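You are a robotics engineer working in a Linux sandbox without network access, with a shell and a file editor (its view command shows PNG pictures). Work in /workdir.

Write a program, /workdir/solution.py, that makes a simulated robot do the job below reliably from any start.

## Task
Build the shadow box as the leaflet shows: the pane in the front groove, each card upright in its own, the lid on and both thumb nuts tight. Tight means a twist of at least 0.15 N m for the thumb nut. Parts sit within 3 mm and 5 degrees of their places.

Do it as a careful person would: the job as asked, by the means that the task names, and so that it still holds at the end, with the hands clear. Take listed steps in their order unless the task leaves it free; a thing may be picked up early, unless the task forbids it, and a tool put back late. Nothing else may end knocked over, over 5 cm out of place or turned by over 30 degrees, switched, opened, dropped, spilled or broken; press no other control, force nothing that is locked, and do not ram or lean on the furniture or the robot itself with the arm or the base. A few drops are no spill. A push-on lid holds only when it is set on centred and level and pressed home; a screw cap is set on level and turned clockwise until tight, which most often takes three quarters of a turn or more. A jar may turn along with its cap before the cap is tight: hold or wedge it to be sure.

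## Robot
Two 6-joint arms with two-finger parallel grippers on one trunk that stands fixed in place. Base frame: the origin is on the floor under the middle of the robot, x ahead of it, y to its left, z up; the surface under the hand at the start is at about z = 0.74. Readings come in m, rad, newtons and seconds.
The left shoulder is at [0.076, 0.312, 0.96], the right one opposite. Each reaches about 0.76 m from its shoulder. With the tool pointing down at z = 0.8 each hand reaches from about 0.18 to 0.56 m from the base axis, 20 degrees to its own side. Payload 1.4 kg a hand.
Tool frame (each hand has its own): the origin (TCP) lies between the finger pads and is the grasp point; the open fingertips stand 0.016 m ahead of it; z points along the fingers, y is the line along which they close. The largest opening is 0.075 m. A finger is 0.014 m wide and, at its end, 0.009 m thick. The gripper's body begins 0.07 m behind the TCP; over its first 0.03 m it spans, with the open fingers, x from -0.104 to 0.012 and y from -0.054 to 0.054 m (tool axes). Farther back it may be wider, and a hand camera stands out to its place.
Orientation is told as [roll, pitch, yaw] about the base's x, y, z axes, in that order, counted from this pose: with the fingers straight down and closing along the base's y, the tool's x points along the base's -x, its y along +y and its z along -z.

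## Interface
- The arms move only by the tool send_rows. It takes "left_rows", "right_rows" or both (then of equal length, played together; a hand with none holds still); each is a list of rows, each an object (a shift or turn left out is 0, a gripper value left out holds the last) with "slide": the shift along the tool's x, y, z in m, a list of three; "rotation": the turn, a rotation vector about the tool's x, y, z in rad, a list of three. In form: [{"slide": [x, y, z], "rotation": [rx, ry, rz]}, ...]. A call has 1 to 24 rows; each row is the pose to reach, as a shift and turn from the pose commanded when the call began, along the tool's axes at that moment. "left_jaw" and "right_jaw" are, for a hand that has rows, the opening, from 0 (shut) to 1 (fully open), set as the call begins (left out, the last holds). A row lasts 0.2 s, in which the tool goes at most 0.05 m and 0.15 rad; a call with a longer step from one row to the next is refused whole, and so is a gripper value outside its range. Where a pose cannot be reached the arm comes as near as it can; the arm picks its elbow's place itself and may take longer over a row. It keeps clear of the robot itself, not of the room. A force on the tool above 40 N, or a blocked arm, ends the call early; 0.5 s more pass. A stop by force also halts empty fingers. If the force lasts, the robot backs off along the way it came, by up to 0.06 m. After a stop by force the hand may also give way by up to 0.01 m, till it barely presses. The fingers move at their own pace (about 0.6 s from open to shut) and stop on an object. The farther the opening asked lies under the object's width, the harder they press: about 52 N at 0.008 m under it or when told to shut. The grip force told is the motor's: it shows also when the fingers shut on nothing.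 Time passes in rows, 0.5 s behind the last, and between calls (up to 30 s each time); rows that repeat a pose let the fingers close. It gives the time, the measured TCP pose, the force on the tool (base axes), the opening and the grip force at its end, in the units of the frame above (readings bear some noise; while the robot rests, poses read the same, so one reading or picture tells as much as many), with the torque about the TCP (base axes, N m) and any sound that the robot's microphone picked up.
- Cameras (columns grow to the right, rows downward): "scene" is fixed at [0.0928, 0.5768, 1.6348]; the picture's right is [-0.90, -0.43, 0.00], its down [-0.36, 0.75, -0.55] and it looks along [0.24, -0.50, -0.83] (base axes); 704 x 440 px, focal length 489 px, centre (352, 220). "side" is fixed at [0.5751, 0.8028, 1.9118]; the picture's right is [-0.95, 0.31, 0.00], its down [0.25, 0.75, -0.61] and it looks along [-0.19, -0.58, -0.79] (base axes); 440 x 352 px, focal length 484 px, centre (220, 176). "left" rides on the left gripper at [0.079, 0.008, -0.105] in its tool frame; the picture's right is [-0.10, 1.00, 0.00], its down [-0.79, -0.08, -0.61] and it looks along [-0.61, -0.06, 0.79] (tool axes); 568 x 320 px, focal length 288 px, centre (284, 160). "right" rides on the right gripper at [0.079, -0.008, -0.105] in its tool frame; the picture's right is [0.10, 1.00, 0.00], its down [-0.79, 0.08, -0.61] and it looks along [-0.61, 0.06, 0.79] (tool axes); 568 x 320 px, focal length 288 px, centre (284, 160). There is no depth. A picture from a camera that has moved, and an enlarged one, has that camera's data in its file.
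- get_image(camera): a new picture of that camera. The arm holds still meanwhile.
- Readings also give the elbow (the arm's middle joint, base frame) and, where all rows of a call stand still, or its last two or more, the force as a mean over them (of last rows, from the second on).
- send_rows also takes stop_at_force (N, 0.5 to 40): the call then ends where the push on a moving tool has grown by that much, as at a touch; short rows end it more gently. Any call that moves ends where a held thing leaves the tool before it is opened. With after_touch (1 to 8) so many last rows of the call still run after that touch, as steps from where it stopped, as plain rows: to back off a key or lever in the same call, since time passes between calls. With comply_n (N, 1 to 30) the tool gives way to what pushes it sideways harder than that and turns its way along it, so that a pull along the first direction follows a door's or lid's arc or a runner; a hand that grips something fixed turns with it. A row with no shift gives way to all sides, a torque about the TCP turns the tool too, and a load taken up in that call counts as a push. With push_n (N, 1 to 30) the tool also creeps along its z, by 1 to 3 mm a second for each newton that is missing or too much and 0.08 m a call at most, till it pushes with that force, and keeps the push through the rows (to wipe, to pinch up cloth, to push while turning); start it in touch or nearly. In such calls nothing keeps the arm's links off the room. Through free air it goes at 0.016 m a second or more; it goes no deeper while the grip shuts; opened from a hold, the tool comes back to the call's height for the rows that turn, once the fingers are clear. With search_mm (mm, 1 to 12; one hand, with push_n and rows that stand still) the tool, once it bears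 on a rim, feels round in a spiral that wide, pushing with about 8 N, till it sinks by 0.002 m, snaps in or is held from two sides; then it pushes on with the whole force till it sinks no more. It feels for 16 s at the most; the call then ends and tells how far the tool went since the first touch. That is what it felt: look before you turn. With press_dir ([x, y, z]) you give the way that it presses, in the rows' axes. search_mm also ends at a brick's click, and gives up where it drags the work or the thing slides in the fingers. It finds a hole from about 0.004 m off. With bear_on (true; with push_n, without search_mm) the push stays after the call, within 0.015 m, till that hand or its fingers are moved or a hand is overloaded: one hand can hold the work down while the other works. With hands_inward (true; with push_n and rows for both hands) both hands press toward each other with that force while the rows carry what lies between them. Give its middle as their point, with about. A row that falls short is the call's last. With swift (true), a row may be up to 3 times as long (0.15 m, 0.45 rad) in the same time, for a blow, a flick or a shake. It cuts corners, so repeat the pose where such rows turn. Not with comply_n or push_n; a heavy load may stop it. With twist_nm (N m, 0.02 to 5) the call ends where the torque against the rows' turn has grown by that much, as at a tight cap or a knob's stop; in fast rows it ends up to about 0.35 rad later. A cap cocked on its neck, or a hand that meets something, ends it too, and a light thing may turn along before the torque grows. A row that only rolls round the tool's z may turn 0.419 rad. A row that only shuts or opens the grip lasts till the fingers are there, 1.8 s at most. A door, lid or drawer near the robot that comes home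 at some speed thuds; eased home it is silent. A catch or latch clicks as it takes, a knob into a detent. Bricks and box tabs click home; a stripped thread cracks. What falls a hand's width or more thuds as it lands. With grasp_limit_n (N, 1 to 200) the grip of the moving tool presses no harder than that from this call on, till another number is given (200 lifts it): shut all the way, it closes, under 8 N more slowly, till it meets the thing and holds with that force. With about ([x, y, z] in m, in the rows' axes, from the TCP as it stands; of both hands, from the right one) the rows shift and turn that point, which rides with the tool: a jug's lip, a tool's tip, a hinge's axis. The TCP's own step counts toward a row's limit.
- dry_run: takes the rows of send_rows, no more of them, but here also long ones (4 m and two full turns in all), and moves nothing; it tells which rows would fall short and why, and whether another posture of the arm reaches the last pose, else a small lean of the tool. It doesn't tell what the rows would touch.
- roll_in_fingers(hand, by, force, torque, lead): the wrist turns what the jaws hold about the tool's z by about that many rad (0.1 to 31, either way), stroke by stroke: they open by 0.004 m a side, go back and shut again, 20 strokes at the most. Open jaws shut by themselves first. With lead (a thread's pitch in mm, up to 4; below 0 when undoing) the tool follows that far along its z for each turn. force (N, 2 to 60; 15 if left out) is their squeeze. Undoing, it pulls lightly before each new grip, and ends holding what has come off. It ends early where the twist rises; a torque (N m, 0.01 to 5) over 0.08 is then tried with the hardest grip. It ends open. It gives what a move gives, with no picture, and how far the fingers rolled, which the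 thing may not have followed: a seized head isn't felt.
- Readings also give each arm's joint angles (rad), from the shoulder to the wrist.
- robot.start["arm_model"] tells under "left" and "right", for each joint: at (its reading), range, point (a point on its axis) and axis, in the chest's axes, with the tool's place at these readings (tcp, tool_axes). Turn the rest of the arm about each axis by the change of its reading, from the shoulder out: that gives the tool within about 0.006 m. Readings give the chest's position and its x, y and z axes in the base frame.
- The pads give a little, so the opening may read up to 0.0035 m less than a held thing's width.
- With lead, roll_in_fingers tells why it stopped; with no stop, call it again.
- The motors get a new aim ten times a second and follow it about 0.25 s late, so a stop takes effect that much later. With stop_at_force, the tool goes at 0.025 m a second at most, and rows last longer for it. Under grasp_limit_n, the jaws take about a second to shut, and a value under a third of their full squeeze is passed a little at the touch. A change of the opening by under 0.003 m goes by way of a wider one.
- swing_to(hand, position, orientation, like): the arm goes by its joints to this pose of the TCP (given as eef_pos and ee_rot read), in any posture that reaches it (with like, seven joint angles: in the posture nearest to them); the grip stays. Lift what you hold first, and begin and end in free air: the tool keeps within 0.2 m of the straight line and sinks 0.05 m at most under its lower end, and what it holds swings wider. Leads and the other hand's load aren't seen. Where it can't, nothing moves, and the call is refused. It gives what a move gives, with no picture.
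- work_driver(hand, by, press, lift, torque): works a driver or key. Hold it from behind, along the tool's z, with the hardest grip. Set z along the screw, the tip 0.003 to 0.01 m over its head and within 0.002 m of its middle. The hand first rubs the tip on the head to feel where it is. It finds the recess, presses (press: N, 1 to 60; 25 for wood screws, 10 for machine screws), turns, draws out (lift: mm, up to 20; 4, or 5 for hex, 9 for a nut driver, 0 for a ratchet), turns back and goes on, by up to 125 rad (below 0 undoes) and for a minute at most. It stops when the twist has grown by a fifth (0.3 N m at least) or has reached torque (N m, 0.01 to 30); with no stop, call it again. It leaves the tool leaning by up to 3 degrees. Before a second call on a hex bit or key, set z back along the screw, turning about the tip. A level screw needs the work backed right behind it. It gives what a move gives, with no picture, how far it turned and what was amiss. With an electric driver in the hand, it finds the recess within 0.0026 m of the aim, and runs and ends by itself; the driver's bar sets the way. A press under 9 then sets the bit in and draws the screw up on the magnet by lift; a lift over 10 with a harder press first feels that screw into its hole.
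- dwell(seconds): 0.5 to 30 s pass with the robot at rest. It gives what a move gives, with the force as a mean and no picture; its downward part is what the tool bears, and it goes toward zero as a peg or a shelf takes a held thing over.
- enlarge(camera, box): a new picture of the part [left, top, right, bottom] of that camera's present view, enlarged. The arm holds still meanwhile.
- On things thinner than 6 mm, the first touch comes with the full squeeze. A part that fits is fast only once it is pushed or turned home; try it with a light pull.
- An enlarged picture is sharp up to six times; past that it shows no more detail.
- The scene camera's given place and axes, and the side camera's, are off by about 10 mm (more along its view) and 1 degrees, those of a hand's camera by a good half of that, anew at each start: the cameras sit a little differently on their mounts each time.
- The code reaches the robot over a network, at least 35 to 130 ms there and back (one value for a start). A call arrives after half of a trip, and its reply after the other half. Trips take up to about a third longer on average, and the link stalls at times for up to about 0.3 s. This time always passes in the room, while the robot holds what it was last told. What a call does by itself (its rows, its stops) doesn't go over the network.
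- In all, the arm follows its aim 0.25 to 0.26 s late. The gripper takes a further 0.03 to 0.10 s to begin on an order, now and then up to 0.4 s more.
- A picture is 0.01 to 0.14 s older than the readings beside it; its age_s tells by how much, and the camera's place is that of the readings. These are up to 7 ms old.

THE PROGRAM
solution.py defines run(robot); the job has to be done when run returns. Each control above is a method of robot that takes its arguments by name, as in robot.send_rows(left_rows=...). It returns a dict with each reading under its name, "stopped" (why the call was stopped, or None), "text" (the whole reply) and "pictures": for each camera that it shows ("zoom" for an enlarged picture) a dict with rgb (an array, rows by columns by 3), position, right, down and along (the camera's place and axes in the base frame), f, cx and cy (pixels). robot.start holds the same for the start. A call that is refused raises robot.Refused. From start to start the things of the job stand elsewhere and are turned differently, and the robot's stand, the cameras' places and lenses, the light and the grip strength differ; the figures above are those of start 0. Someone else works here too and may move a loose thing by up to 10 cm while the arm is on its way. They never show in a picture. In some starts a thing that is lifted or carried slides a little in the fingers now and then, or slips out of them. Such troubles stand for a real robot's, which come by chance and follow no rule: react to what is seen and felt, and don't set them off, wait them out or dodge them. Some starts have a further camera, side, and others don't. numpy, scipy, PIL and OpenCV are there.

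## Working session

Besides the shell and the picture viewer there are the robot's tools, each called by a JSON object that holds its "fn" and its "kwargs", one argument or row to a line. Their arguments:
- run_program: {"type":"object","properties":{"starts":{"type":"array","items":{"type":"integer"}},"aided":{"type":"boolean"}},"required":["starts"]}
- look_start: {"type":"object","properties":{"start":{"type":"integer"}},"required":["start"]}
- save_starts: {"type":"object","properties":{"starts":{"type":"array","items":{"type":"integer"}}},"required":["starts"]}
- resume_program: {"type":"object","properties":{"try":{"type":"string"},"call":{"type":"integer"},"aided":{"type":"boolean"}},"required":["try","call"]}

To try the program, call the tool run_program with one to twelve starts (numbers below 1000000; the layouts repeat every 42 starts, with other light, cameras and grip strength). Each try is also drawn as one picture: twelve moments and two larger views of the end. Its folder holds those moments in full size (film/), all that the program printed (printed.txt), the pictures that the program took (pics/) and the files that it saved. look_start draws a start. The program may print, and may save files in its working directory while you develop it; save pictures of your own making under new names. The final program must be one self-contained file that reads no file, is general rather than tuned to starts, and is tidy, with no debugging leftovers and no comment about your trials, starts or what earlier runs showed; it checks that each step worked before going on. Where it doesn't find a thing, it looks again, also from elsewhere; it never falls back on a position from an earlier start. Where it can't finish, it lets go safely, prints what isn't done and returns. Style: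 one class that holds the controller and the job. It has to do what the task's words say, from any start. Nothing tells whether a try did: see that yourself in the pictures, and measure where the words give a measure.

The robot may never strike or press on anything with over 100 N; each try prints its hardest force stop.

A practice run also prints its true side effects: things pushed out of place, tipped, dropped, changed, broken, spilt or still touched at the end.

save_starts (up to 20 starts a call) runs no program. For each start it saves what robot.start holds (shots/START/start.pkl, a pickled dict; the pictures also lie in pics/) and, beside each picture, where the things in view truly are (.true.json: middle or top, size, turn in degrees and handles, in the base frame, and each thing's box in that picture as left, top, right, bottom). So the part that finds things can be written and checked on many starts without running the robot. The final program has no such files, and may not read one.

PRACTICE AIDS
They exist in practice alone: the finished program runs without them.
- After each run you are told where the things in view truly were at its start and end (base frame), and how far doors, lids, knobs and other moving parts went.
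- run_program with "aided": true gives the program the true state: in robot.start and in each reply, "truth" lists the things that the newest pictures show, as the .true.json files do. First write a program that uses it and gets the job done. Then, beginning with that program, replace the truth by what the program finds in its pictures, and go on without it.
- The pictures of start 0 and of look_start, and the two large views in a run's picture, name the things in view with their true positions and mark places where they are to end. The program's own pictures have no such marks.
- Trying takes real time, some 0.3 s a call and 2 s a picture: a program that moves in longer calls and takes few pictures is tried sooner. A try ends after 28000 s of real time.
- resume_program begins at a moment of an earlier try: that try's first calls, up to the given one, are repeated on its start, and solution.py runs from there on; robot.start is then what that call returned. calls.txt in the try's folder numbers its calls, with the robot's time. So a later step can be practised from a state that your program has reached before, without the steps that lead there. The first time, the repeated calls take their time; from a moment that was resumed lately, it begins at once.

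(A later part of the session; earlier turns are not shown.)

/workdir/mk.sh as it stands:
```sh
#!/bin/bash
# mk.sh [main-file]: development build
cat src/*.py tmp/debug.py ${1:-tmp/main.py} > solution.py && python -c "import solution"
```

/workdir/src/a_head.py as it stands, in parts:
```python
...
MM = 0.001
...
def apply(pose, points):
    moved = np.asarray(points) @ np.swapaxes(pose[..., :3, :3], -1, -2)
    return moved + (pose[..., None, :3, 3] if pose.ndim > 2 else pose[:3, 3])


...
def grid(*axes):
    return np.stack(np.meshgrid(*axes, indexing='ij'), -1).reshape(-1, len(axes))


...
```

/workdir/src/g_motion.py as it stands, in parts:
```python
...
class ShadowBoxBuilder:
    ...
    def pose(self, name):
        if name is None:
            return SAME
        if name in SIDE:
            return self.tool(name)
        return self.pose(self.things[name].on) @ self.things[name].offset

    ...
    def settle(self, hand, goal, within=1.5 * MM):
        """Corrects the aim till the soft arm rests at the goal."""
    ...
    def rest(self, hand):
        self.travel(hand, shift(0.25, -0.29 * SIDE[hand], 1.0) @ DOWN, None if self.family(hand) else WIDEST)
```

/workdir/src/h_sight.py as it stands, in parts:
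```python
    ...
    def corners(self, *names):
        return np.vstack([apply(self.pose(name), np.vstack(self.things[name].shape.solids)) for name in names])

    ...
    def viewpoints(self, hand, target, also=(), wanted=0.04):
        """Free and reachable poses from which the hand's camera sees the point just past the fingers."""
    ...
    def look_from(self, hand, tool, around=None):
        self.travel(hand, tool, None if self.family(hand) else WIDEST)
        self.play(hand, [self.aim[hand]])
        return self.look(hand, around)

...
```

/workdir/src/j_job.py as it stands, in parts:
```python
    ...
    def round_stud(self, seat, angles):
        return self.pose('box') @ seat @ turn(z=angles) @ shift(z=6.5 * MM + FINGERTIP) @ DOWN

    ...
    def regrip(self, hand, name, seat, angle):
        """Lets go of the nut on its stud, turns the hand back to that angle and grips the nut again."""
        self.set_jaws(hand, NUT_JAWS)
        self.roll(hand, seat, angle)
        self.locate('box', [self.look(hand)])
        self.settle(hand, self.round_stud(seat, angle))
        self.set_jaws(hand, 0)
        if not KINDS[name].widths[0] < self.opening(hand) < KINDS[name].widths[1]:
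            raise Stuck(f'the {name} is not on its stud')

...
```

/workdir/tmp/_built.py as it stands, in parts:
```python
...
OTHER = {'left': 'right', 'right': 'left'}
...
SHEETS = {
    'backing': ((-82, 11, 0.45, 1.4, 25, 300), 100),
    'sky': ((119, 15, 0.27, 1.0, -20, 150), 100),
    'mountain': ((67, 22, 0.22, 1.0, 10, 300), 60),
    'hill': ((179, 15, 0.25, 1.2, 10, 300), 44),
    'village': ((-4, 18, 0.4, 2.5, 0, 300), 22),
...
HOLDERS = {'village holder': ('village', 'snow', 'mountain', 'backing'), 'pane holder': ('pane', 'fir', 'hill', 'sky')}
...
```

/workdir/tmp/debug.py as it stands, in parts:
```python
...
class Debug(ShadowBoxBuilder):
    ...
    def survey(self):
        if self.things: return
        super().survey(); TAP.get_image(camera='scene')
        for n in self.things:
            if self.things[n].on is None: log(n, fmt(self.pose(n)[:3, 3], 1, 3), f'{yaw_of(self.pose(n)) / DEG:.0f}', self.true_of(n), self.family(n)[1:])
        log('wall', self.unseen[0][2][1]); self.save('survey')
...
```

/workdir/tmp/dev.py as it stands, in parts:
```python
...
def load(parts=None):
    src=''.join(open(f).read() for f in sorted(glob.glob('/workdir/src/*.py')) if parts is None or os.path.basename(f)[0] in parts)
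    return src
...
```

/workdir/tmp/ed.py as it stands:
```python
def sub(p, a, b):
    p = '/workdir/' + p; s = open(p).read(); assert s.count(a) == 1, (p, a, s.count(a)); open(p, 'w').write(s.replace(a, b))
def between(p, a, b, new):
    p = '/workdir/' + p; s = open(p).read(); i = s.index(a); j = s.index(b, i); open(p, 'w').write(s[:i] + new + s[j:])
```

View /workdir/runs/022_start11/film.png

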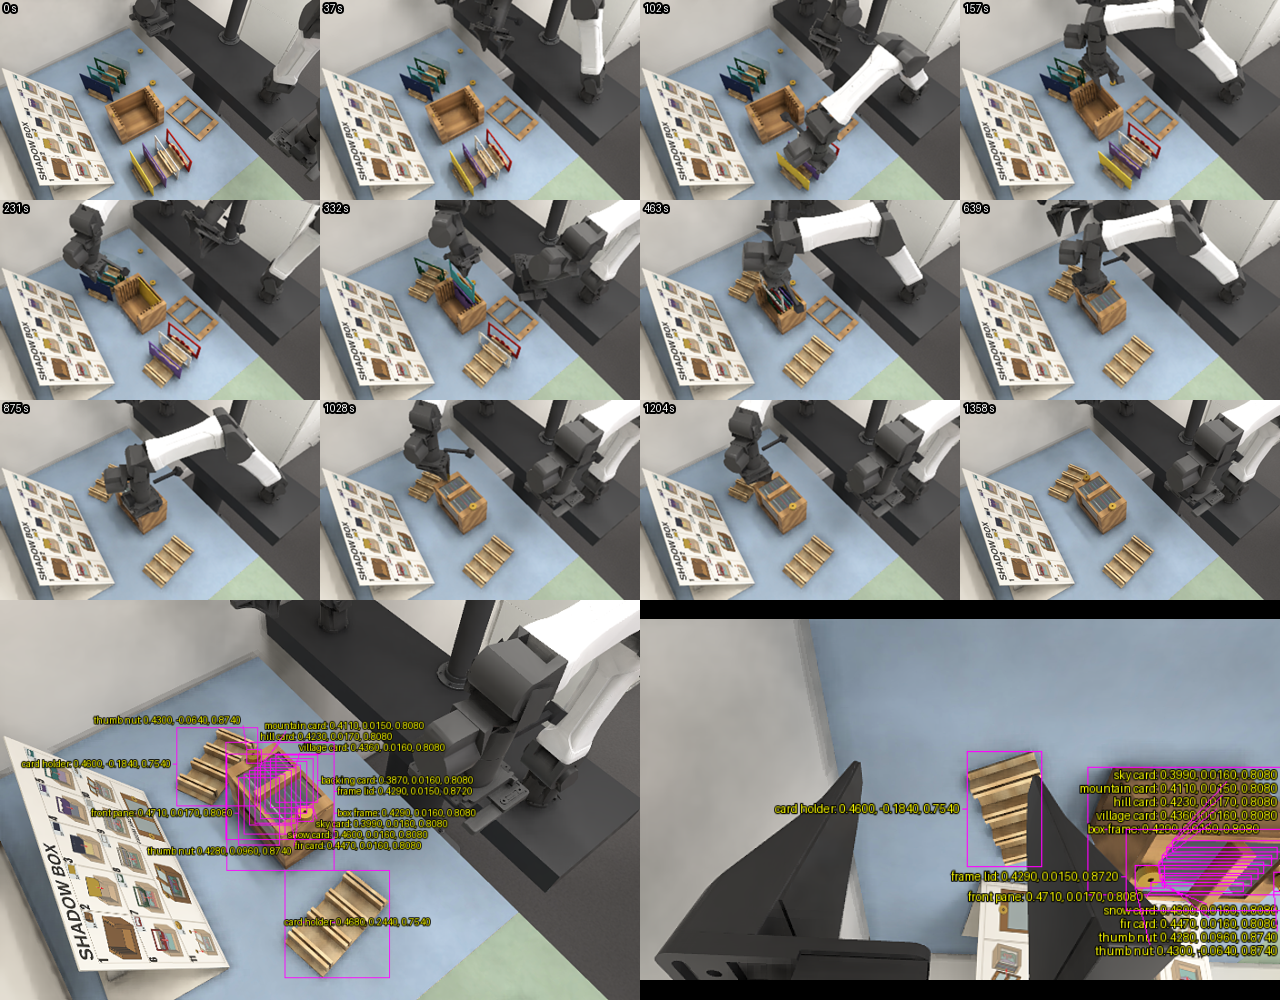

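```bash
cd /workdir && python - <<'EOF'
import pickle
S,C=pickle.load(open('runs/022_start11/dump.pkl','rb'))[:2]
for c in C:
    if c[0] in (543,544,552,553,554,747,748,755,756,757):
        h='left' if c[0]<600 else 'right'; r=c[3]; print(c[0],c[2],r.get(h+'_wrist_torque'),r.get(h+'_ft_force'),r.get(h+'_finger_force'))
EOF
cat > tmp/m_leaf.py <<'EOF'
def main(b):
    b.survey()
    hand = 'right'
    L = b.pose('leaflet')
    for hand, dx in (('left', -0.1), ('right', 0.1), ('left', 0.0)):
        b.rest(OTHER[hand])
        t = apply(L, [dx, 0.05, 0.14])
        o = b.viewpoints(hand, t)
        n = L[:3, 1] * 0.94 - np.array([0, 0, 0.34])
        b.look_from(hand, o.tools[np.argmax(o.sight @ n - abs(o.distance - .3))], apply(L, grid((dx - .11, dx + .11), (0.05,), (0.02, 0.26))))
    for n in SHEETS:
        if SHEETS[n][1] < 100:
            hand = 'left' if n in HOLDERS['village holder'] else 'right'
            b.rest(OTHER[hand])
            o = b.viewpoints(hand, apply(b.pose(n), [0, 0, 0.05]))
            b.look_from(hand, o.tools[np.argmax(o.sight @ b.pose(n)[:3, 1] - abs(o.distance - .25))], b.corners(n))
EOF
ls runs/ | head -30; ls pics tmp | head -100
```

```text
543 {'left_jaw': 0.0, 'left_rows': 3} [0.08, -0.01, -0.05] [3.5, -2.5, 2.3] 55.3
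544 {'twist_nm': 0.2, 'left_rows': 21} [-0.14, 0.05, -0.05] [-2.7, 2.5, -0.2] 54.7
552 {'left_jaw': 0.0, 'left_rows': 3} [-0.16, -0.08, 0.04] [-4.5, 2.8, -0.4] 54.8
553 {'push_n': 15, 'twist_nm': 0.42, 'left_rows': 24} [-0.05, 0.12, 0.03] [4.4, -0.9, 5.1] 55.5
554 {'left_jaw': 0.6666666666666667, 'left_rows': 3} [0.03, -0.03, 0.02] [0.0, 0.3, -0.6] 0.0
747 {'right_jaw': 0.0, 'right_rows': 3} [-0.01, -0.02, 0.05] [2.0, 1.1, 2.8] 55.4
748 {'twist_nm': 0.2, 'right_rows': 12} [-0.09, 0.04, 0.02] [-2.8, -1.3, 0.6] 55.4
755 {'right_jaw': 0.0, 'right_rows': 3} [0.0, 0.01, -0.01] [2.4, 1.9, 1.3] 55.3
756 {'push_n': 15, 'twist_nm': 0.42, 'right_rows': 24} [-0.08, 0.05, -0.04] [-2.6, -0.7, 1.0] 55.1
757 {'right_jaw': 0.6666666666666667, 'right_rows': 3} [-0.02, 0.01, -0.02] [0.4, 0.7, 0.4] 0.0
002_start0
003_start3
004_start0
005_start19
006_start19
007_start10
007_start3
007_start4
007_start8
008_start19
008_start2
008_start6
008_start9
009_start19
009_start2
009_start6
009_start9
010_start16
010_start19
011_start19
012_start19
013_start0
013_start16
013_start19
013_start3
014_start19
015_start19
016_start19
017_start19
018_start19
pics:

tmp:
_built.py
a.png
b.png
ba.py
base.py
box0.png
box1.png
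box2.png
box3.png
box4.png
box5.png
cal19.pkl
cal2.pkl
cal6.pkl
cal9.pkl
cald.pkl
cases_019_start0.pkl
cases_019_start1.pkl
cases_019_start11.pkl
cases_019_start16.pkl
cases_019_start3.pkl
cases_019_start8.pkl
d1.py
d2.py
debug.py
dev.py
dims.py
ed.py
f279_lid.jpg
f301_box.jpg
f320_box.jpg
f321_box.jpg
f344_box.jpg
f345_box.jpg
f348_box.jpg
f349_box.jpg
f352_box.jpg
f353_box.jpg
f356_box.jpg
f357_box.jpg
fing.pkl
fing.py
hol0.png
hol1.png
hol2.png
j1.py
j2.py
j3.py
key.sh
kin.pkl
kin.py
kin0.py
l1.py
l1.txt
l2.txt
leaf.png
lid0.png
lid1.png
lid2.png
lid3.png
m0.png
m1.png
m_dry.py
m_leaf.py
m_step.py
main.py
o1.py
o1.txt
o2.py
o2.txt
o3.py
o4.py
o5.py
o6.py
o7.py
o8.py
o9.py
off.py
p1.py
r1.py
r2.py
reach.py
rect.py
res_019_start1.pkl
res_019_start11.pkl
s1.py
sheet.py
src_019
sum.py
t1.py
t2.py
t3.py
t4.py
t5.py
t6.py
t7.py
t8.py
```

View /workdir/tmp/leaf.png

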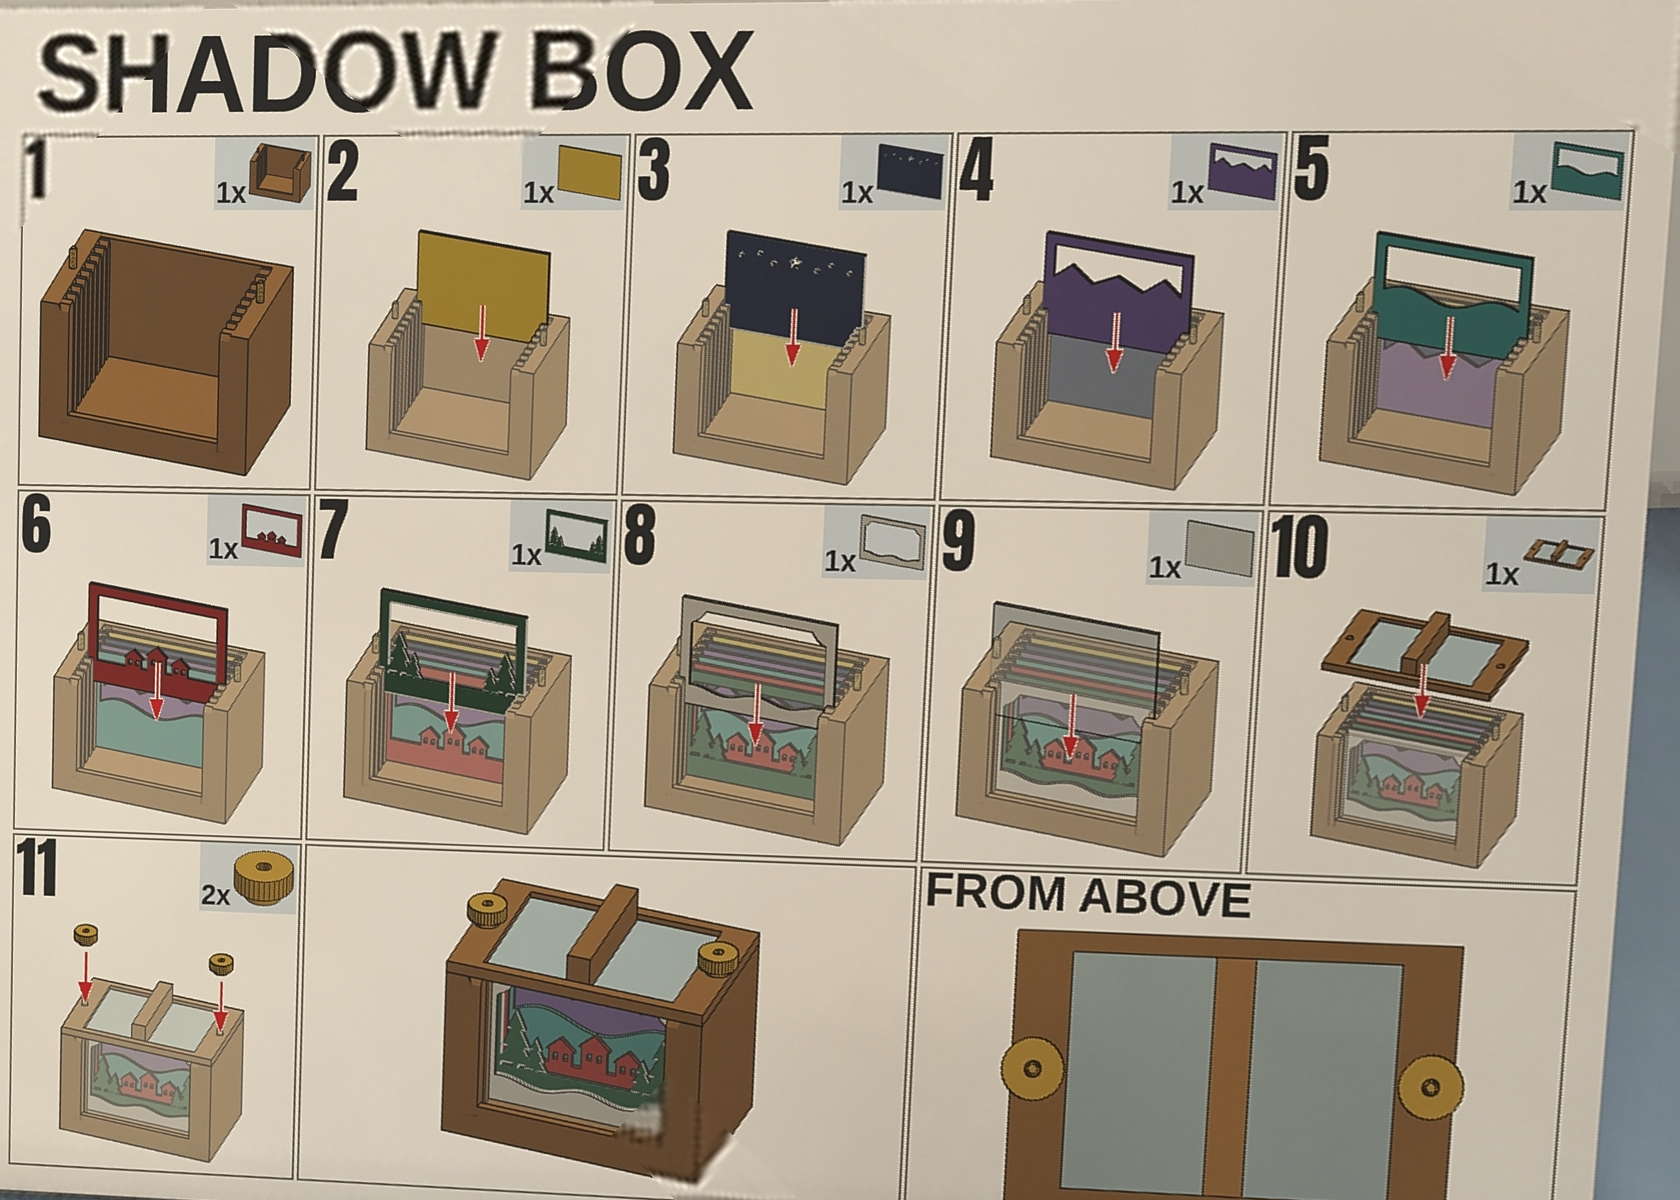

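```bash
cd /workdir && python - <<'EOF'
exec(open('/workdir/tmp/ed.py').read())
sub('src/j_job.py', "self.settle(hand, self.round_stud(seat, angle))", "self.settle(hand, self.round_stud(seat, angle), 2 * MM)")
EOF
./mk.sh
```

```text
(no output)
```

{"fn": "run_program", "kwargs": {
  "starts": [42,44,46,47,48,49,51,52,54,55,56,57],
  "aided": true
}}

```text
start 42: the program ran to its end; ended at 728 s after 412 calls; force stops 0; side effects: none; picture: runs/023_start42/film.png
truly, at the start (base frame, m): box frame middle [0.474, 0.015, 0.808], turned 128.0 degrees; front pane middle [0.363, -0.227, 0.796], turned -91.0 degrees; snow card middle [0.453, 0.22, 0.796], turned -87.0 degrees; fir card middle [0.411, -0.227, 0.796], turned -91.0 degrees; village card middle [0.405, 0.217, 0.796], turned -87.0 degrees; hill card middle [0.459, -0.228, 0.796], turned -91.0 degrees; mountain card middle [0.501, 0.222, 0.796], turned -87.0 degrees; sky card middle [0.507, -0.229, 0.796], turned -91.0 degrees; backing card middle [0.549, 0.225, 0.796], turned -87.0 degrees; frame lid middle [0.288, 0.184, 0.753], turned -95.0 degrees; thumb nut middle [0.337, -0.088, 0.747], turned 95.0 degrees; thumb nut middle [0.305, -0.281, 0.747], turned -4.0 degrees; ribbon reel middle [0.335, 0.555, 0.749], turned -80.0 degrees; red mailer right inner wall middle [0.343, 0.685, 0.741], turned to -0.0 degrees (shut 90.0, open 0.0); card holder middle [0.435, -0.228, 0.754], turned -91.0 degrees; red mailer right wall top middle [0.343, 0.715, 0.741], turned to -0.0 degrees (shut 90.0, open 0.0)
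truly, at the end (base frame, m): box frame middle [0.427, 0.023, 0.808], turned 91.0 degrees; front pane middle [0.47, 0.023, 0.808], turned -89.0 degrees; snow card middle [0.458, 0.023, 0.808], turned -89.0 degrees; fir card middle [0.446, 0.024, 0.808], turned -90.0 degrees; village card middle [0.433, 0.023, 0.808], turned -89.0 degrees; hill card middle [0.421, 0.024, 0.808], turned -89.0 degrees; mountain card middle [0.41, 0.023, 0.808], turned -89.0 degrees; sky card middle [0.398, 0.023, 0.808], turned -89.0 degrees; backing card middle [0.385, 0.022, 0.808], turned -89.0 degrees; frame lid middle [0.287, 0.184, 0.753], turned -95.0 degrees; thumb nut middle [0.337, -0.088, 0.747], turned 95.0 degrees; thumb nut middle [0.305, -0.281, 0.747], turned -4.0 degrees; card holder middle [0.434, -0.228, 0.754], turned -91.0 degrees; card holder middle [0.477, 0.221, 0.754], turned -87.0 degrees; ribbon reel middle [0.335, 0.555, 0.749], turned -80.0 degrees
truly, parts that move: red mailer right inner wall turns from 90 (shut) to 0 (open) degrees: -0 at the start, -0 to -0 on the way, -0 at the end; red mailer right wall top turns from 90 (shut) to 0 (open) degrees: -0 at the start, -0 to -0 on the way, -0 at the end
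Stopped: the box was not found again. Not done: lid, first nut, second nut.

start 44: the program ran to its end; ended at 524 s after 298 calls; force stops 0; side effects: none; picture: runs/023_start44/film.png
truly, at the start (base frame, m): box frame middle [0.364, -0.155, 0.808], turned 22.0 degrees; front pane middle [0.457, -0.336, 0.796], turned -81.0 degrees; snow card middle [0.504, 0.058, 0.796], turned -79.0 degrees; fir card middle [0.505, -0.328, 0.796], turned -81.0 degrees; village card middle [0.457, 0.049, 0.796], turned -79.0 degrees; hill card middle [0.552, -0.321, 0.796], turned -81.0 degrees; mountain card middle [0.552, 0.067, 0.796], turned -79.0 degrees; sky card middle [0.6, -0.314, 0.796], turned -81.0 degrees; backing card middle [0.599, 0.075, 0.796], turned -79.0 degrees; frame lid middle [0.34, 0.058, 0.753], turned -100.0 degrees; thumb nut middle [0.336, -0.347, 0.747], turned 162.0 degrees; thumb nut middle [0.358, -0.438, 0.747], turned 98.0 degrees; ribbon reel middle [0.385, 0.405, 0.749], turned -80.0 degrees; red mailer right inner wall middle [0.393, 0.535, 0.741], turned to -0.0 degrees (shut 90.0, open 0.0); red mailer right wall top middle [0.393, 0.565, 0.741], turned to -0.0 degrees (shut 90.0, open 0.0); red mailer right front ear middle [0.315, 0.604, 0.741], turned to -0.0 degrees (shut 90.0, open 0.0)
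truly, at the end (base frame, m): box frame middle [0.351, -0.142, 0.808], turned -15.0 degrees; front pane middle [0.447, -0.346, 0.796], turned -70.0 degrees; snow card middle [0.443, 0.048, 0.749], turned -80.0 degrees; fir card middle [0.347, -0.16, 0.808], turned -15.0 degrees; village card middle [0.349, -0.147, 0.808], turned 165.0 degrees; hill card middle [0.353, -0.137, 0.808], turned -15.0 degrees; mountain card middle [0.357, -0.125, 0.808], turned -15.0 degrees; sky card middle [0.359, -0.113, 0.808], turned -15.0 degrees; backing card middle [0.363, -0.102, 0.808], turned -15.0 degrees; frame lid middle [0.34, 0.058, 0.753], turned -100.0 degrees; thumb nut middle [0.336, -0.347, 0.747], turned 162.0 degrees; thumb nut middle [0.358, -0.438, 0.747], turned 98.0 degrees; ribbon reel middle [0.385, 0.405, 0.749], turned -80.0 degrees; card holder middle [0.516, -0.322, 0.754], turned -70.0 degrees; red mailer right inner wall middle [0.393, 0.535, 0.741], turned to -0.0 degrees (shut 90.0, open 0.0); card holder middle [0.526, 0.063, 0.754], turned -79.0 degrees
truly, parts that move: red mailer right inner wall turns from 90 (shut) to 0 (open) degrees: -0 at the start, -0 to -0 on the way, -0 at the end; red mailer right wall top turns from 90 (shut) to 0 (open) degrees: -0 at the start, -0 to -0 on the way, -0 at the end; red mailer right front ear turns from 90 (shut) to 0 (open) degrees: -0 at the start, -0 to -0 on the way, -0 at the end; red mailer right outer wall turns from 90 (shut) to 0 (open) degrees: -0 at the start, -0 to -0 on the way, -0 at the end
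Stopped: the right arm is blocked on its way. Not done: snow, pane, lid, first nut, second nut.

start 46: the program ran to its end; ended at 904 s after 504 calls; force stops 0; side effects: none; picture: runs/023_start46/film.png
truly, at the start (base frame, m): box frame middle [0.442, -0.026, 0.808], turned 91.0 degrees; front pane middle [0.47, -0.284, 0.796], turned -78.0 degrees; snow card middle [0.547, 0.203, 0.796], turned -97.0 degrees; fir card middle [0.517, -0.275, 0.796], turned -78.0 degrees; village card middle [0.5, 0.209, 0.796], turned -97.0 degrees; hill card middle [0.564, -0.265, 0.796], turned -78.0 degrees; mountain card middle [0.595, 0.197, 0.796], turned -97.0 degrees; sky card middle [0.611, -0.255, 0.796], turned -78.0 degrees; backing card middle [0.643, 0.191, 0.796], turned -97.0 degrees; frame lid middle [0.359, 0.229, 0.753], turned -97.0 degrees; thumb nut middle [0.283, -0.085, 0.747], turned 65.0 degrees; thumb nut middle [0.291, -0.163, 0.747], turned 71.0 degrees; card holder middle [0.54, -0.27, 0.754], turned -78.0 degrees; card holder middle [0.571, 0.2, 0.754], turned -97.0 degrees
truly, at the end (base frame, m): box frame middle [0.441, -0.027, 0.808], turned 91.0 degrees; front pane middle [0.483, -0.026, 0.808], turned 91.0 degrees; snow card middle [0.471, -0.027, 0.808], turned -89.0 degrees; fir card middle [0.458, -0.026, 0.808], turned 91.0 degrees; village card middle [0.446, -0.027, 0.808], turned -89.0 degrees; hill card middle [0.435, -0.027, 0.808], turned 90.0 degrees; mountain card middle [0.422, -0.028, 0.808], turned -89.0 degrees; sky card middle [0.411, -0.027, 0.808], turned 91.0 degrees; backing card middle [0.398, -0.027, 0.808], turned -89.0 degrees; frame lid middle [0.44, -0.027, 0.872], turned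 -90.0 degrees; thumb nut middle [0.442, -0.107, 0.874], turned -100.0 degrees; thumb nut middle [0.291, -0.163, 0.747], turned 71.0 degrees; card holder middle [0.508, -0.263, 0.754], turned -63.0 degrees; card holder middle [0.531, 0.206, 0.754], turned -73.0 degrees; ribbon reel middle [0.385, 0.555, 0.749], turned -80.0 degrees
Stopped: the left arm is blocked on its way. Not done: second nut.

start 47: the program ran to its end; ended at 1262 s after 632 calls; force stops 0; side effects: none; picture: runs/023_start47/film.png
truly, at the start (base frame, m): box frame middle [0.413, -0.094, 0.808], turned -140.0 degrees; front pane middle [0.484, -0.356, 0.796], turned -67.0 degrees; snow card middle [0.546, 0.093, 0.796], turned -96.0 degrees; fir card middle [0.528, -0.338, 0.796], turned -67.0 degrees; village card middle [0.498, 0.097, 0.796], turned -96.0 degrees; hill card middle [0.572, -0.319, 0.796], turned -67.0 degrees; mountain card middle [0.593, 0.088, 0.796], turned -96.0 degrees; sky card middle [0.617, -0.3, 0.796], turned -67.0 degrees; backing card middle [0.641, 0.083, 0.796], turned -96.0 degrees; frame lid middle [0.382, 0.156, 0.753], turned 93.0 degrees; thumb nut middle [0.347, -0.298, 0.747], turned 48.0 degrees; thumb nut middle [0.307, -0.389, 0.747], turned 126.0 degrees; ribbon reel middle [0.385, 0.455, 0.749], turned -80.0 degrees; red mailer right inner wall middle [0.393, 0.585, 0.741], turned to -0.0 degrees (shut 90.0, open 0.0); card holder middle [0.55, -0.328, 0.754], turned -67.0 degrees; red mailer right wall top middle [0.393, 0.615, 0.741], turned to -0.0 degrees (shut 90.0, open 0.0)
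truly, at the end (base frame, m): box frame middle [0.338, -0.124, 0.808], turned -128.0 degrees; front pane middle [0.305, -0.099, 0.808], turned 52.0 degrees; snow card middle [0.315, -0.106, 0.808], turned -128.0 degrees; fir card middle [0.324, -0.113, 0.808], turned 53.0 degrees; village card middle [0.334, -0.12, 0.808], turned -128.0 degrees; hill card middle [0.343, -0.127, 0.808], turned 53.0 degrees; mountain card middle [0.353, -0.135, 0.808], turned -127.0 degrees; sky card middle [0.362, -0.142, 0.808], turned 52.0 degrees; backing card middle [0.371, -0.149, 0.808], turned -128.0 degrees; frame lid middle [0.339, -0.123, 0.872], turned 52.0 degrees; thumb nut middle [0.387, -0.061, 0.874], turned -12.0 degrees; thumb nut middle [0.29, -0.188, 0.874], turned 59.0 degrees; ribbon reel middle [0.385, 0.455, 0.749], turned -80.0 degrees; card holder middle [0.556, -0.326, 0.754], turned -67.0 degrees
truly, parts that move: red mailer right inner wall turns from 90 (shut) to 0 (open) degrees: -0 at the start, -0 to -0 on the way, -0 at the end; red mailer right wall top turns from 90 (shut) to 0 (open) degrees: -0 at the start, -0 to -0 on the way, -0 at the end

start 48: the program ran to its end; ended at 705 s after 416 calls; force stops 0; side effects: none; picture: runs/023_start48/film.png
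truly, at the start (base frame, m): box frame middle [0.373, -0.029, 0.808], turned -172.0 degrees; front pane middle [0.402, -0.25, 0.796], turned -82.0 degrees; snow card middle [0.521, 0.164, 0.796], turned -55.0 degrees; fir card middle [0.449, -0.243, 0.796], turned -82.0 degrees; village card middle [0.482, 0.136, 0.796], turned -55.0 degrees; hill card middle [0.497, -0.237, 0.796], turned -82.0 degrees; mountain card middle [0.561, 0.191, 0.796], turned -55.0 degrees; sky card middle [0.544, -0.23, 0.796], turned -82.0 degrees; backing card middle [0.6, 0.219, 0.796], turned -55.0 degrees; frame lid middle [0.318, 0.153, 0.753], turned -93.0 degrees; thumb nut middle [0.284, -0.171, 0.747], turned 110.0 degrees; thumb nut middle [0.338, -0.199, 0.747], turned 77.0 degrees; ribbon reel middle [0.335, 0.505, 0.749], turned -80.0 degrees; red mailer right inner wall middle [0.343, 0.635, 0.741], turned to -0.0 degrees (shut 90.0, open 0.0); red mailer right wall top middle [0.343, 0.665, 0.741], turned to -0.0 degrees (shut 90.0, open 0.0); red mailer right front ear middle [0.265, 0.704, 0.741], turned to -0.0 degrees (shut 90.0, open 0.0)
truly, at the end (base frame, m): box frame middle [0.354, -0.065, 0.808], turned 151.0 degrees; front pane middle [0.375, -0.028, 0.808], turned 151.0 degrees; snow card middle [0.369, -0.039, 0.808], turned -29.0 degrees; fir card middle [0.363, -0.049, 0.808], turned 151.0 degrees; village card middle [0.357, -0.059, 0.808], turned -29.0 degrees; hill card middle [0.352, -0.07, 0.808], turned 151.0 degrees; mountain card middle [0.345, -0.08, 0.808], turned -29.0 degrees; sky card middle [0.34, -0.091, 0.808], turned -29.0 degrees; backing card middle [0.333, -0.101, 0.808], turned -29.0 degrees; frame lid middle [0.319, 0.149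, 0.753], turned -94.0 degrees; thumb nut middle [0.284, -0.171, 0.747], turned 110.0 degrees; thumb nut middle [0.338, -0.199, 0.747], turned 77.0 degrees; card holder middle [0.473, -0.24, 0.754], turned -82.0 degrees; ribbon reel middle [0.335, 0.505, 0.749], turned -80.0 degrees; card holder middle [0.54, 0.177, 0.754], turned -56.0 degrees
truly, parts that move: red mailer right inner wall turns from 90 (shut) to 0 (open) degrees: -0 at the start, -0 to -0 on the way, -0 at the end; red mailer right wall top turns from 90 (shut) to 0 (open) degrees: -0 at the start, -0 to -0 on the way, -0 at the end; red mailer right front ear turns from 90 (shut) to 0 (open) degrees: -0 at the start, -0 to -0 on the way, -0 at the end
Stopped: the lid does not go into its place. Not done: lid, first nut, second nut.

start 49: the program ran to its end; ended at 1213 s after 601 calls; force stops 0; side effects: none; picture: runs/023_start49/film.png
truly, at the start (base frame, m): box frame middle [0.414, -0.076, 0.808], turned 107.0 degrees; front pane middle [0.434, -0.308, 0.796], turned -96.0 degrees; snow card middle [0.496, 0.207, 0.796], turned -64.0 degrees; fir card middle [0.482, -0.313, 0.796], turned -96.0 degrees; village card middle [0.452, 0.187, 0.796], turned -64.0 degrees; hill card middle [0.529, -0.318, 0.796], turned -96.0 degrees; mountain card middle [0.539, 0.228, 0.796], turned -64.0 degrees; sky card middle [0.577, -0.323, 0.796], turned -96.0 degrees; backing card middle [0.582, 0.249, 0.796], turned -64.0 degrees; frame lid middle [0.337, 0.138, 0.753], turned -90.0 degrees; thumb nut middle [0.3, -0.231, 0.747], turned 54.0 degrees; thumb nut middle [0.367, -0.268, 0.747], turned 70.0 degrees; ribbon reel middle [0.385, 0.505, 0.749], turned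 -80.0 degrees; red mailer right inner wall middle [0.393, 0.635, 0.741], turned to -0.0 degrees (shut 90.0, open 0.0); red mailer right wall top middle [0.393, 0.665, 0.741], turned to -0.0 degrees (shut 90.0, open 0.0); red mailer right front ear middle [0.315, 0.705, 0.741], turned to -0.0 degrees (shut 90.0, open 0.0)
truly, at the end (base frame, m): box frame middle [0.375, -0.077, 0.808], turned 106.0 degrees; front pane middle [0.416, -0.066, 0.808], turned 106.0 degrees; snow card middle [0.404, -0.07, 0.808], turned -74.0 degrees; fir card middle [0.392, -0.071, 0.808], turned -74.0 degrees; village card middle [0.381, -0.075, 0.808], turned -74.0 degrees; hill card middle [0.369, -0.078, 0.808], turned 106.0 degrees; mountain card middle [0.358, -0.082, 0.808], turned -74.0 degrees; sky card middle [0.346, -0.085, 0.808], turned -74.0 degrees; backing card middle [0.335, -0.089, 0.808], turned -74.0 degrees; frame lid middle [0.375, -0.077, 0.872], turned 106.0 degrees; thumb nut middle [0.353, 0.0, 0.874], turned 96.0 degrees; thumb nut middle [0.397, -0.154, 0.874], turned 125.0 degrees; card holder middle [0.484, -0.305, 0.754], turned -99.0 degrees; ribbon reel middle [0.385, 0.505, 0.749], turned -80.0 degrees; card holder middle [0.516, 0.217, 0.754], turned -64.0 degrees
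truly, parts that move: red mailer right inner wall turns from 90 (shut) to 0 (open) degrees: -0 at the start, -0 to -0 on the way, -0 at the end; red mailer right wall top turns from 90 (shut) to 0 (open) degrees: -0 at the start, -0 to -0 on the way, -0 at the end; red mailer right front ear turns from 90 (shut) to 0 (open) degrees: -0 at the start, -0 to -0 on the way, -0 at the end

start 51: the program ran to its end; ended at 1311 s after 706 calls; force stops 0; side effects: none; picture: runs/023_start51/film.png
truly, at the start (base frame, m): box frame middle [0.363, -0.102, 0.808], turned 6.0 degrees; front pane middle [0.436, -0.293, 0.796], turned -113.0 degrees; snow card middle [0.502, 0.087, 0.796], turned -62.0 degrees; fir card middle [0.48, -0.312, 0.796], turned -113.0 degrees; village card middle [0.459, 0.064, 0.796], turned -62.0 degrees; hill card middle [0.525, -0.33, 0.796], turned -113.0 degrees; mountain card middle [0.544, 0.109, 0.796], turned -62.0 degrees; sky card middle [0.569, -0.349, 0.796], turned -113.0 degrees; backing card middle [0.586, 0.132, 0.796], turned -62.0 degrees; frame lid middle [0.339, 0.139, 0.753], turned 91.0 degrees; thumb nut middle [0.344, -0.25, 0.747], turned 107.0 degrees; thumb nut middle [0.289, -0.243, 0.747], turned -73.0 degrees; ribbon reel middle [0.385, 0.505, 0.749], turned -80.0 degrees; red mailer right inner wall middle [0.393, 0.635, 0.741], turned to -0.0 degrees (shut 90.0, open 0.0); red mailer right wall top middle [0.393, 0.665, 0.741], turned to -0.0 degrees (shut 90.0, open 0.0); card holder middle [0.502, -0.321, 0.754], turned -113.0 degrees
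truly, at the end (base frame, m): box frame middle [0.354, -0.078, 0.808], turned -31.0 degrees; front pane middle [0.333, -0.114, 0.808], turned -31.0 degrees; snow card middle [0.338, -0.103, 0.808], turned -31.0 degrees; fir card middle [0.344, -0.094, 0.808], turned -31.0 degrees; village card middle [0.351, -0.084, 0.808], turned -31.0 degrees; hill card middle [0.357, -0.074, 0.808], turned 149.0 degrees; mountain card middle [0.363, -0.063, 0.808], turned -31.0 degrees; sky card middle [0.369, -0.053, 0.808], turned 149.0 degrees; backing card middle [0.375, -0.042, 0.808], turned -31.0 degrees; frame lid middle [0.355, -0.078, 0.872], turned 149.0 degrees; thumb nut middle [0.422, -0.12, 0.874], turned 172.0 degrees; thumb nut middle [0.285, -0.037, 0.874], turned 13.0 degrees; card holder middle [0.502, -0.321, 0.754], turned -113.0 degrees; ribbon reel middle [0.385, 0.505, 0.749], turned -80.0 degrees; card holder middle [0.523, 0.098, 0.754], turned -62.0 degrees
truly, parts that move: red mailer right inner wall turns from 90 (shut) to 0 (open) degrees: -0 at the start, -0 to -0 on the way, -0 at the end; red mailer right wall top turns from 90 (shut) to 0 (open) degrees: -0 at the start, -0 to -0 on the way, -0 at the end

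start 52: the program ran to its end; ended at 528 s after 303 calls; force stops 0; side effects: none; picture: runs/023_start52/film.png
truly, at the start (base frame, m): box frame middle [0.434, -0.131, 0.808], turned -179.0 degrees; front pane middle [0.429, -0.376, 0.796], turned -84.0 degrees; snow card middle [0.511, 0.093, 0.796], turned -73.0 degrees; fir card middle [0.477, -0.371, 0.796], turned -84.0 degrees; village card middle [0.465, 0.078, 0.796], turned -73.0 degrees; hill card middle [0.525, -0.366, 0.796], turned -84.0 degrees; mountain card middle [0.557, 0.107, 0.796], turned -73.0 degrees; sky card middle [0.572, -0.36, 0.796], turned -84.0 degrees; backing card middle [0.603, 0.122, 0.796], turned -73.0 degrees; frame lid middle [0.332, 0.157, 0.753], turned -90.0 degrees; thumb nut middle [0.459, -0.249, 0.747], turned 112.0 degrees; thumb nut middle [0.278, -0.353, 0.747], turned 101.0 degrees; ribbon reel middle [0.385, 0.455, 0.749], turned -80.0 degrees; red mailer right inner wall middle [0.393, 0.585, 0.741], turned to -0.0 degrees (shut 90.0, open 0.0); red mailer right wall top middle [0.393, 0.615, 0.741], turned to -0.0 degrees (shut 90.0, open 0.0); red mailer right front ear middle [0.315, 0.655, 0.741], turned to -0.0 degrees (shut 90.0, open 0.0)
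truly, at the end (base frame, m): box frame middle [0.402, -0.105, 0.808], turned 152.0 degrees; front pane middle [0.423, -0.068, 0.808], turned -28.0 degrees; snow card middle [0.416, -0.078, 0.808], turned -28.0 degrees; fir card middle [0.41, -0.088, 0.808], turned -28.0 degrees; village card middle [0.406, -0.099, 0.808], turned -28.0 degrees; hill card middle [0.399, -0.11, 0.808], turned -28.0 degrees; mountain card middle [0.393, -0.12, 0.808], turned -28.0 degrees; sky card middle [0.388, -0.131, 0.808], turned -28.0 degrees; backing card middle [0.383, -0.142, 0.808], turned -28.0 degrees; frame lid middle [0.332, 0.157, 0.753], turned -90.0 degrees; thumb nut middle [0.459, -0.249, 0.747], turned 112.0 degrees; thumb nut middle [0.278, -0.353, 0.747], turned 101.0 degrees; ribbon reel middle [0.385, 0.455, 0.749], turned -80.0 degrees; card holder middle [0.502, -0.368, 0.754], turned -84.0 degrees; red mailer right inner wall middle [0.393, 0.585, 0.741], turned to -0.0 degrees (shut 90.0, open 0.0); card holder middle [0.533, 0.1, 0.754], turned -73.0 degrees
truly, parts that move: red mailer right inner wall turns from 90 (shut) to 0 (open) degrees: -0 at the start, -0 to -0 on the way, -0 at the end; red mailer right wall top turns from 90 (shut) to 0 (open) degrees: -0 at the start, -0 to -0 on the way, -0 at the end; red mailer right front ear turns from 90 (shut) to 0 (open) degrees: -0 at the start, -0 to -0 on the way, -0 at the end
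Stopped: the right arm is blocked on its way. Not done: lid, first nut, second nut.

start 54: the program ran to its end; ended at 900 s after 457 calls; force stops 0; side effects: none; picture: runs/023_start54/film.png
truly, at the start (base frame, m): box frame middle [0.318, -0.064, 0.808], turned -8.0 degrees; front pane middle [0.317, -0.261, 0.796], turned -92.0 degrees; snow card middle [0.406, 0.118, 0.796], turned -115.0 degrees; fir card middle [0.365, -0.262, 0.796], turned -92.0 degrees; village card middle [0.362, 0.138, 0.796], turned -115.0 degrees; hill card middle [0.413, -0.264, 0.796], turned -92.0 degrees; mountain card middle [0.449, 0.098, 0.796], turned -115.0 degrees; sky card middle [0.461, -0.265, 0.796], turned -92.0 degrees; backing card middle [0.493, 0.078, 0.796], turned -115.0 degrees; frame lid middle [0.239, 0.22, 0.753], turned -91.0 degrees; thumb nut middle [0.255, -0.252, 0.747], turned 119.0 degrees; card holder middle [0.428, 0.108, 0.754], turned -115.0 degrees; card holder middle [0.389, -0.263, 0.754], turned -92.0 degrees; shadow box leaflet middle [0.701, -0.132, 0.873], turned -96.0 degrees
truly, at the end (base frame, m): box frame middle [0.313, -0.055, 0.808], turned -30.0 degrees; front pane middle [0.293, -0.092, 0.808], turned -30.0 degrees; snow card middle [0.298, -0.081, 0.808], turned -30.0 degrees; fir card middle [0.303, -0.07, 0.808], turned -30.0 degrees; village card middle [0.311, -0.061, 0.808], turned -30.0 degrees; hill card middle [0.316, -0.05, 0.808], turned -30.0 degrees; mountain card middle [0.322, -0.039, 0.808], turned -30.0 degrees; sky card middle [0.327, -0.029, 0.808], turned -30.0 degrees; backing card middle [0.334, -0.019, 0.808], turned -30.0 degrees; frame lid middle [0.312, -0.056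, 0.872], turned -30.0 degrees; thumb nut middle [0.243, -0.015, 0.874], turned -175.0 degrees; card holder middle [0.388, -0.263, 0.754], turned -92.0 degrees; card holder middle [0.428, 0.108, 0.754], turned -115.0 degrees; ribbon reel middle [0.285, 0.555, 0.749], turned -80.0 degrees
Stopped: the second nut or its place is out of reach. Not done: second nut.

start 55: the program ran to its end; ended at 741 s after 399 calls; force stops 0; side effects: none; picture: runs/023_start55/film.png
truly, at the start (base frame, m): box frame middle [0.381, -0.111, 0.808], turned -9.0 degrees; front pane middle [0.359, -0.337, 0.796], turned -101.0 degrees; snow card middle [0.418, 0.146, 0.796], turned -78.0 degrees; fir card middle [0.406, -0.346, 0.796], turned -101.0 degrees; village card middle [0.371, 0.136, 0.796], turned -78.0 degrees; hill card middle [0.453, -0.355, 0.796], turned -101.0 degrees; mountain card middle [0.465, 0.157, 0.796], turned -78.0 degrees; sky card middle [0.5, -0.364, 0.796], turned -101.0 degrees; backing card middle [0.512, 0.167, 0.796], turned -78.0 degrees; frame lid middle [0.232, 0.092, 0.753], turned -96.0 degrees; thumb nut middle [0.25, -0.146, 0.747], turned 98.0 degrees; thumb nut middle [0.225, -0.343, 0.747], turned -148.0 degrees; card holder middle [0.442, 0.152, 0.754], turned -78.0 degrees; card holder middle [0.43, -0.35, 0.754], turned -101.0 degrees
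truly, at the end (base frame, m): box frame middle [0.347, -0.071, 0.808], turned -29.0 degrees; front pane middle [0.326, -0.108, 0.808], turned -29.0 degrees; snow card middle [0.333, -0.098, 0.808], turned -29.0 degrees; fir card middle [0.337, -0.086, 0.808], turned -29.0 degrees; village card middle [0.344, -0.076, 0.808], turned -29.0 degrees; hill card middle [0.35, -0.066, 0.808], turned -29.0 degrees; mountain card middle [0.355, -0.055, 0.808], turned -29.0 degrees; sky card middle [0.362, -0.046, 0.808], turned 151.0 degrees; backing card middle [0.367, -0.034, 0.808], turned -29.0 degrees; frame lid middle [0.346, -0.071, 0.872], turned -29.0 degrees; thumb nut middle [0.303, -0.058, 0.873], turned -99.0 degrees; thumb nut middle [0.225, -0.343, 0.747], turned -148.0 degrees; ribbon reel middle [0.285, 0.455, 0.749], turned -80.0 degrees; card holder middle [0.43, -0.35, 0.754], turned -101.0 degrees; card holder middle [0.442, 0.152, 0.754], turned -78.0 degrees; red mailer right inner wall middle [0.293, 0.585, 0.741], turned to -0.0 degrees (shut 90.0, open 0.0)
truly, parts that move: red mailer right inner wall turns from 90 (shut) to 0 (open) degrees: -0 at the start, -0 to -0 on the way, -0 at the end; red mailer right wall top turns from 90 (shut) to 0 (open) degrees: -0 at the start, -0 to -0 on the way, -0 at the end
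Stopped: the first nut is not on its stud. Not done: first nut, second nut.

start 56: the program ran to its end; ended at 190 s after 81 calls; force stops 0; side effects: none; picture: runs/023_start56/film.png
truly, at the start (base frame, m): box frame middle [0.307, -0.121, 0.808], turned -174.0 degrees; front pane middle [0.326, -0.322, 0.796], turned -75.0 degrees; snow card middle [0.401, 0.145, 0.796], turned -64.0 degrees; fir card middle [0.372, -0.309, 0.796], turned -75.0 degrees; village card middle [0.358, 0.125, 0.796], turned -64.0 degrees; hill card middle [0.418, -0.297, 0.796], turned -75.0 degrees; mountain card middle [0.444, 0.166, 0.796], turned -64.0 degrees; sky card middle [0.465, -0.285, 0.796], turned -75.0 degrees; backing card middle [0.488, 0.187, 0.796], turned -64.0 degrees; frame lid middle [0.239, 0.156, 0.753], turned -88.0 degrees; thumb nut middle [0.188, -0.315, 0.747], turned -5.0 degrees; thumb nut middle [0.24, -0.353, 0.747], turned 78.0 degrees; ribbon reel middle [0.285, 0.455, 0.749], turned -80.0 degrees; card holder middle [0.395, -0.303, 0.754], turned -75.0 degrees; red mailer right inner wall middle [0.293, 0.585, 0.741], turned to -0.0 degrees (shut 90.0, open 0.0); red mailer right wall top middle [0.293, 0.615, 0.741], turned to -0.0 degrees (shut 90.0, open 0.0)
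truly, at the end (base frame, m): box frame middle [0.31, -0.123, 0.808], turned 150.0 degrees; front pane middle [0.326, -0.322, 0.796], turned -75.0 degrees; snow card middle [0.401, 0.145, 0.796], turned -64.0 degrees; fir card middle [0.372, -0.309, 0.796], turned -75.0 degrees; village card middle [0.358, 0.124, 0.796], turned -64.0 degrees; hill card middle [0.418, -0.297, 0.796], turned -75.0 degrees; mountain card middle [0.444, 0.166, 0.796], turned -64.0 degrees; sky card middle [0.465, -0.285, 0.796], turned -75.0 degrees; backing card middle [0.542, 0.214, 0.745], turned -65.0 degrees; frame lid middle [0.239, 0.156, 0.753], turned -88.0 degrees; thumb nut middle [0.188, -0.315, 0.747], turned -5.0 degrees; thumb nut middle [0.24, -0.353, 0.747], turned 78.0 degrees; card holder middle [0.395, -0.303, 0.754], turned -75.0 degrees; ribbon reel middle [0.285, 0.455, 0.749], turned -80.0 degrees; card holder middle [0.423, 0.155, 0.754], turned -64.0 degrees
truly, parts that move: red mailer right inner wall turns from 90 (shut) to 0 (open) degrees: -0 at the start, -0 to -0 on the way, -0 at the end; red mailer right wall top turns from 90 (shut) to 0 (open) degrees: -0 at the start, -0 to -0 on the way, -0 at the end
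Stopped: the right arm is blocked on its way. Not done: backing, sky, mountain, hill, village, fir, snow, pane, lid, first nut, second nut.

start 57: the program ran to its end; ended at 204 s after 113 calls; force stops 0; side effects: none; picture: runs/023_start57/film.png
truly, at the start (base frame, m): box frame middle [0.441, -0.037, 0.808], turned -5.0 degrees; front pane middle [0.484, -0.225, 0.796], turned -118.0 degrees; snow card middle [0.49, 0.177, 0.796], turned -83.0 degrees; fir card middle [0.526, -0.247, 0.796], turned -118.0 degrees; village card middle [0.442, 0.171, 0.796], turned -83.0 degrees; hill card middle [0.569, -0.269, 0.796], turned -118.0 degrees; mountain card middle [0.537, 0.183, 0.796], turned -83.0 degrees; sky card middle [0.611, -0.292, 0.796], turned -118.0 degrees; backing card middle [0.585, 0.189, 0.796], turned -83.0 degrees; frame lid middle [0.338, 0.205, 0.753], turned -93.0 degrees; thumb nut middle [0.292, -0.17, 0.747], turned 74.0 degrees; thumb nut middle [0.37, -0.314, 0.747], turned -38.0 degrees; ribbon reel middle [0.385, 0.505, 0.749], turned -80.0 degrees; red mailer right inner wall middle [0.393, 0.635, 0.741], turned to -0.0 degrees (shut 90.0, open 0.0); red mailer right wall top middle [0.393, 0.665, 0.741], turned to -0.0 degrees (shut 90.0, open 0.0); red mailer right front ear middle [0.315, 0.705, 0.741], turned to -0.0 degrees (shut 90.0, open 0.0)
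truly, at the end (base frame, m): box frame middle [0.293, -0.032, 0.808], turned 89.0 degrees; front pane middle [0.484, -0.225, 0.796], turned -118.0 degrees; snow card middle [0.49, 0.177, 0.796], turned -83.0 degrees; fir card middle [0.526, -0.247, 0.796], turned -118.0 degrees; village card middle [0.442, 0.171, 0.796], turned -83.0 degrees; hill card middle [0.569, -0.269, 0.796], turned -118.0 degrees; mountain card middle [0.537, 0.183, 0.796], turned -83.0 degrees; sky card middle [0.611, -0.292, 0.796], turned -118.0 degrees; backing card middle [0.25, -0.031, 0.808], turned -91.0 degrees; frame lid middle [0.338, 0.205, 0.753], turned -93.0 degrees; thumb nut middle [0.292, -0.17, 0.747], turned 74.0 degrees; thumb nut middle [0.37, -0.314, 0.747], turned -38.0 degrees; ribbon reel middle [0.385, 0.505, 0.749], turned -80.0 degrees; card holder middle [0.513, 0.18, 0.754], turned -83.0 degrees; card holder middle [0.548, -0.258, 0.754], turned -118.0 degrees
truly, parts that move: red mailer right inner wall turns from 90 (shut) to 0 (open) degrees: -0 at the start, -0 to -0 on the way, -0 at the end; red mailer right wall top turns from 90 (shut) to 0 (open) degrees: -0 at the start, -0 to -0 on the way, -0 at the end; red mailer right front ear turns from 90 (shut) to 0 (open) degrees: -0 at the start, -0 to -0 on the way, -0 at the end
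Stopped: the sky or its place is out of reach. Not done: sky, mountain, hill, village, fir, snow, pane, lid, first nut, second nut.
```

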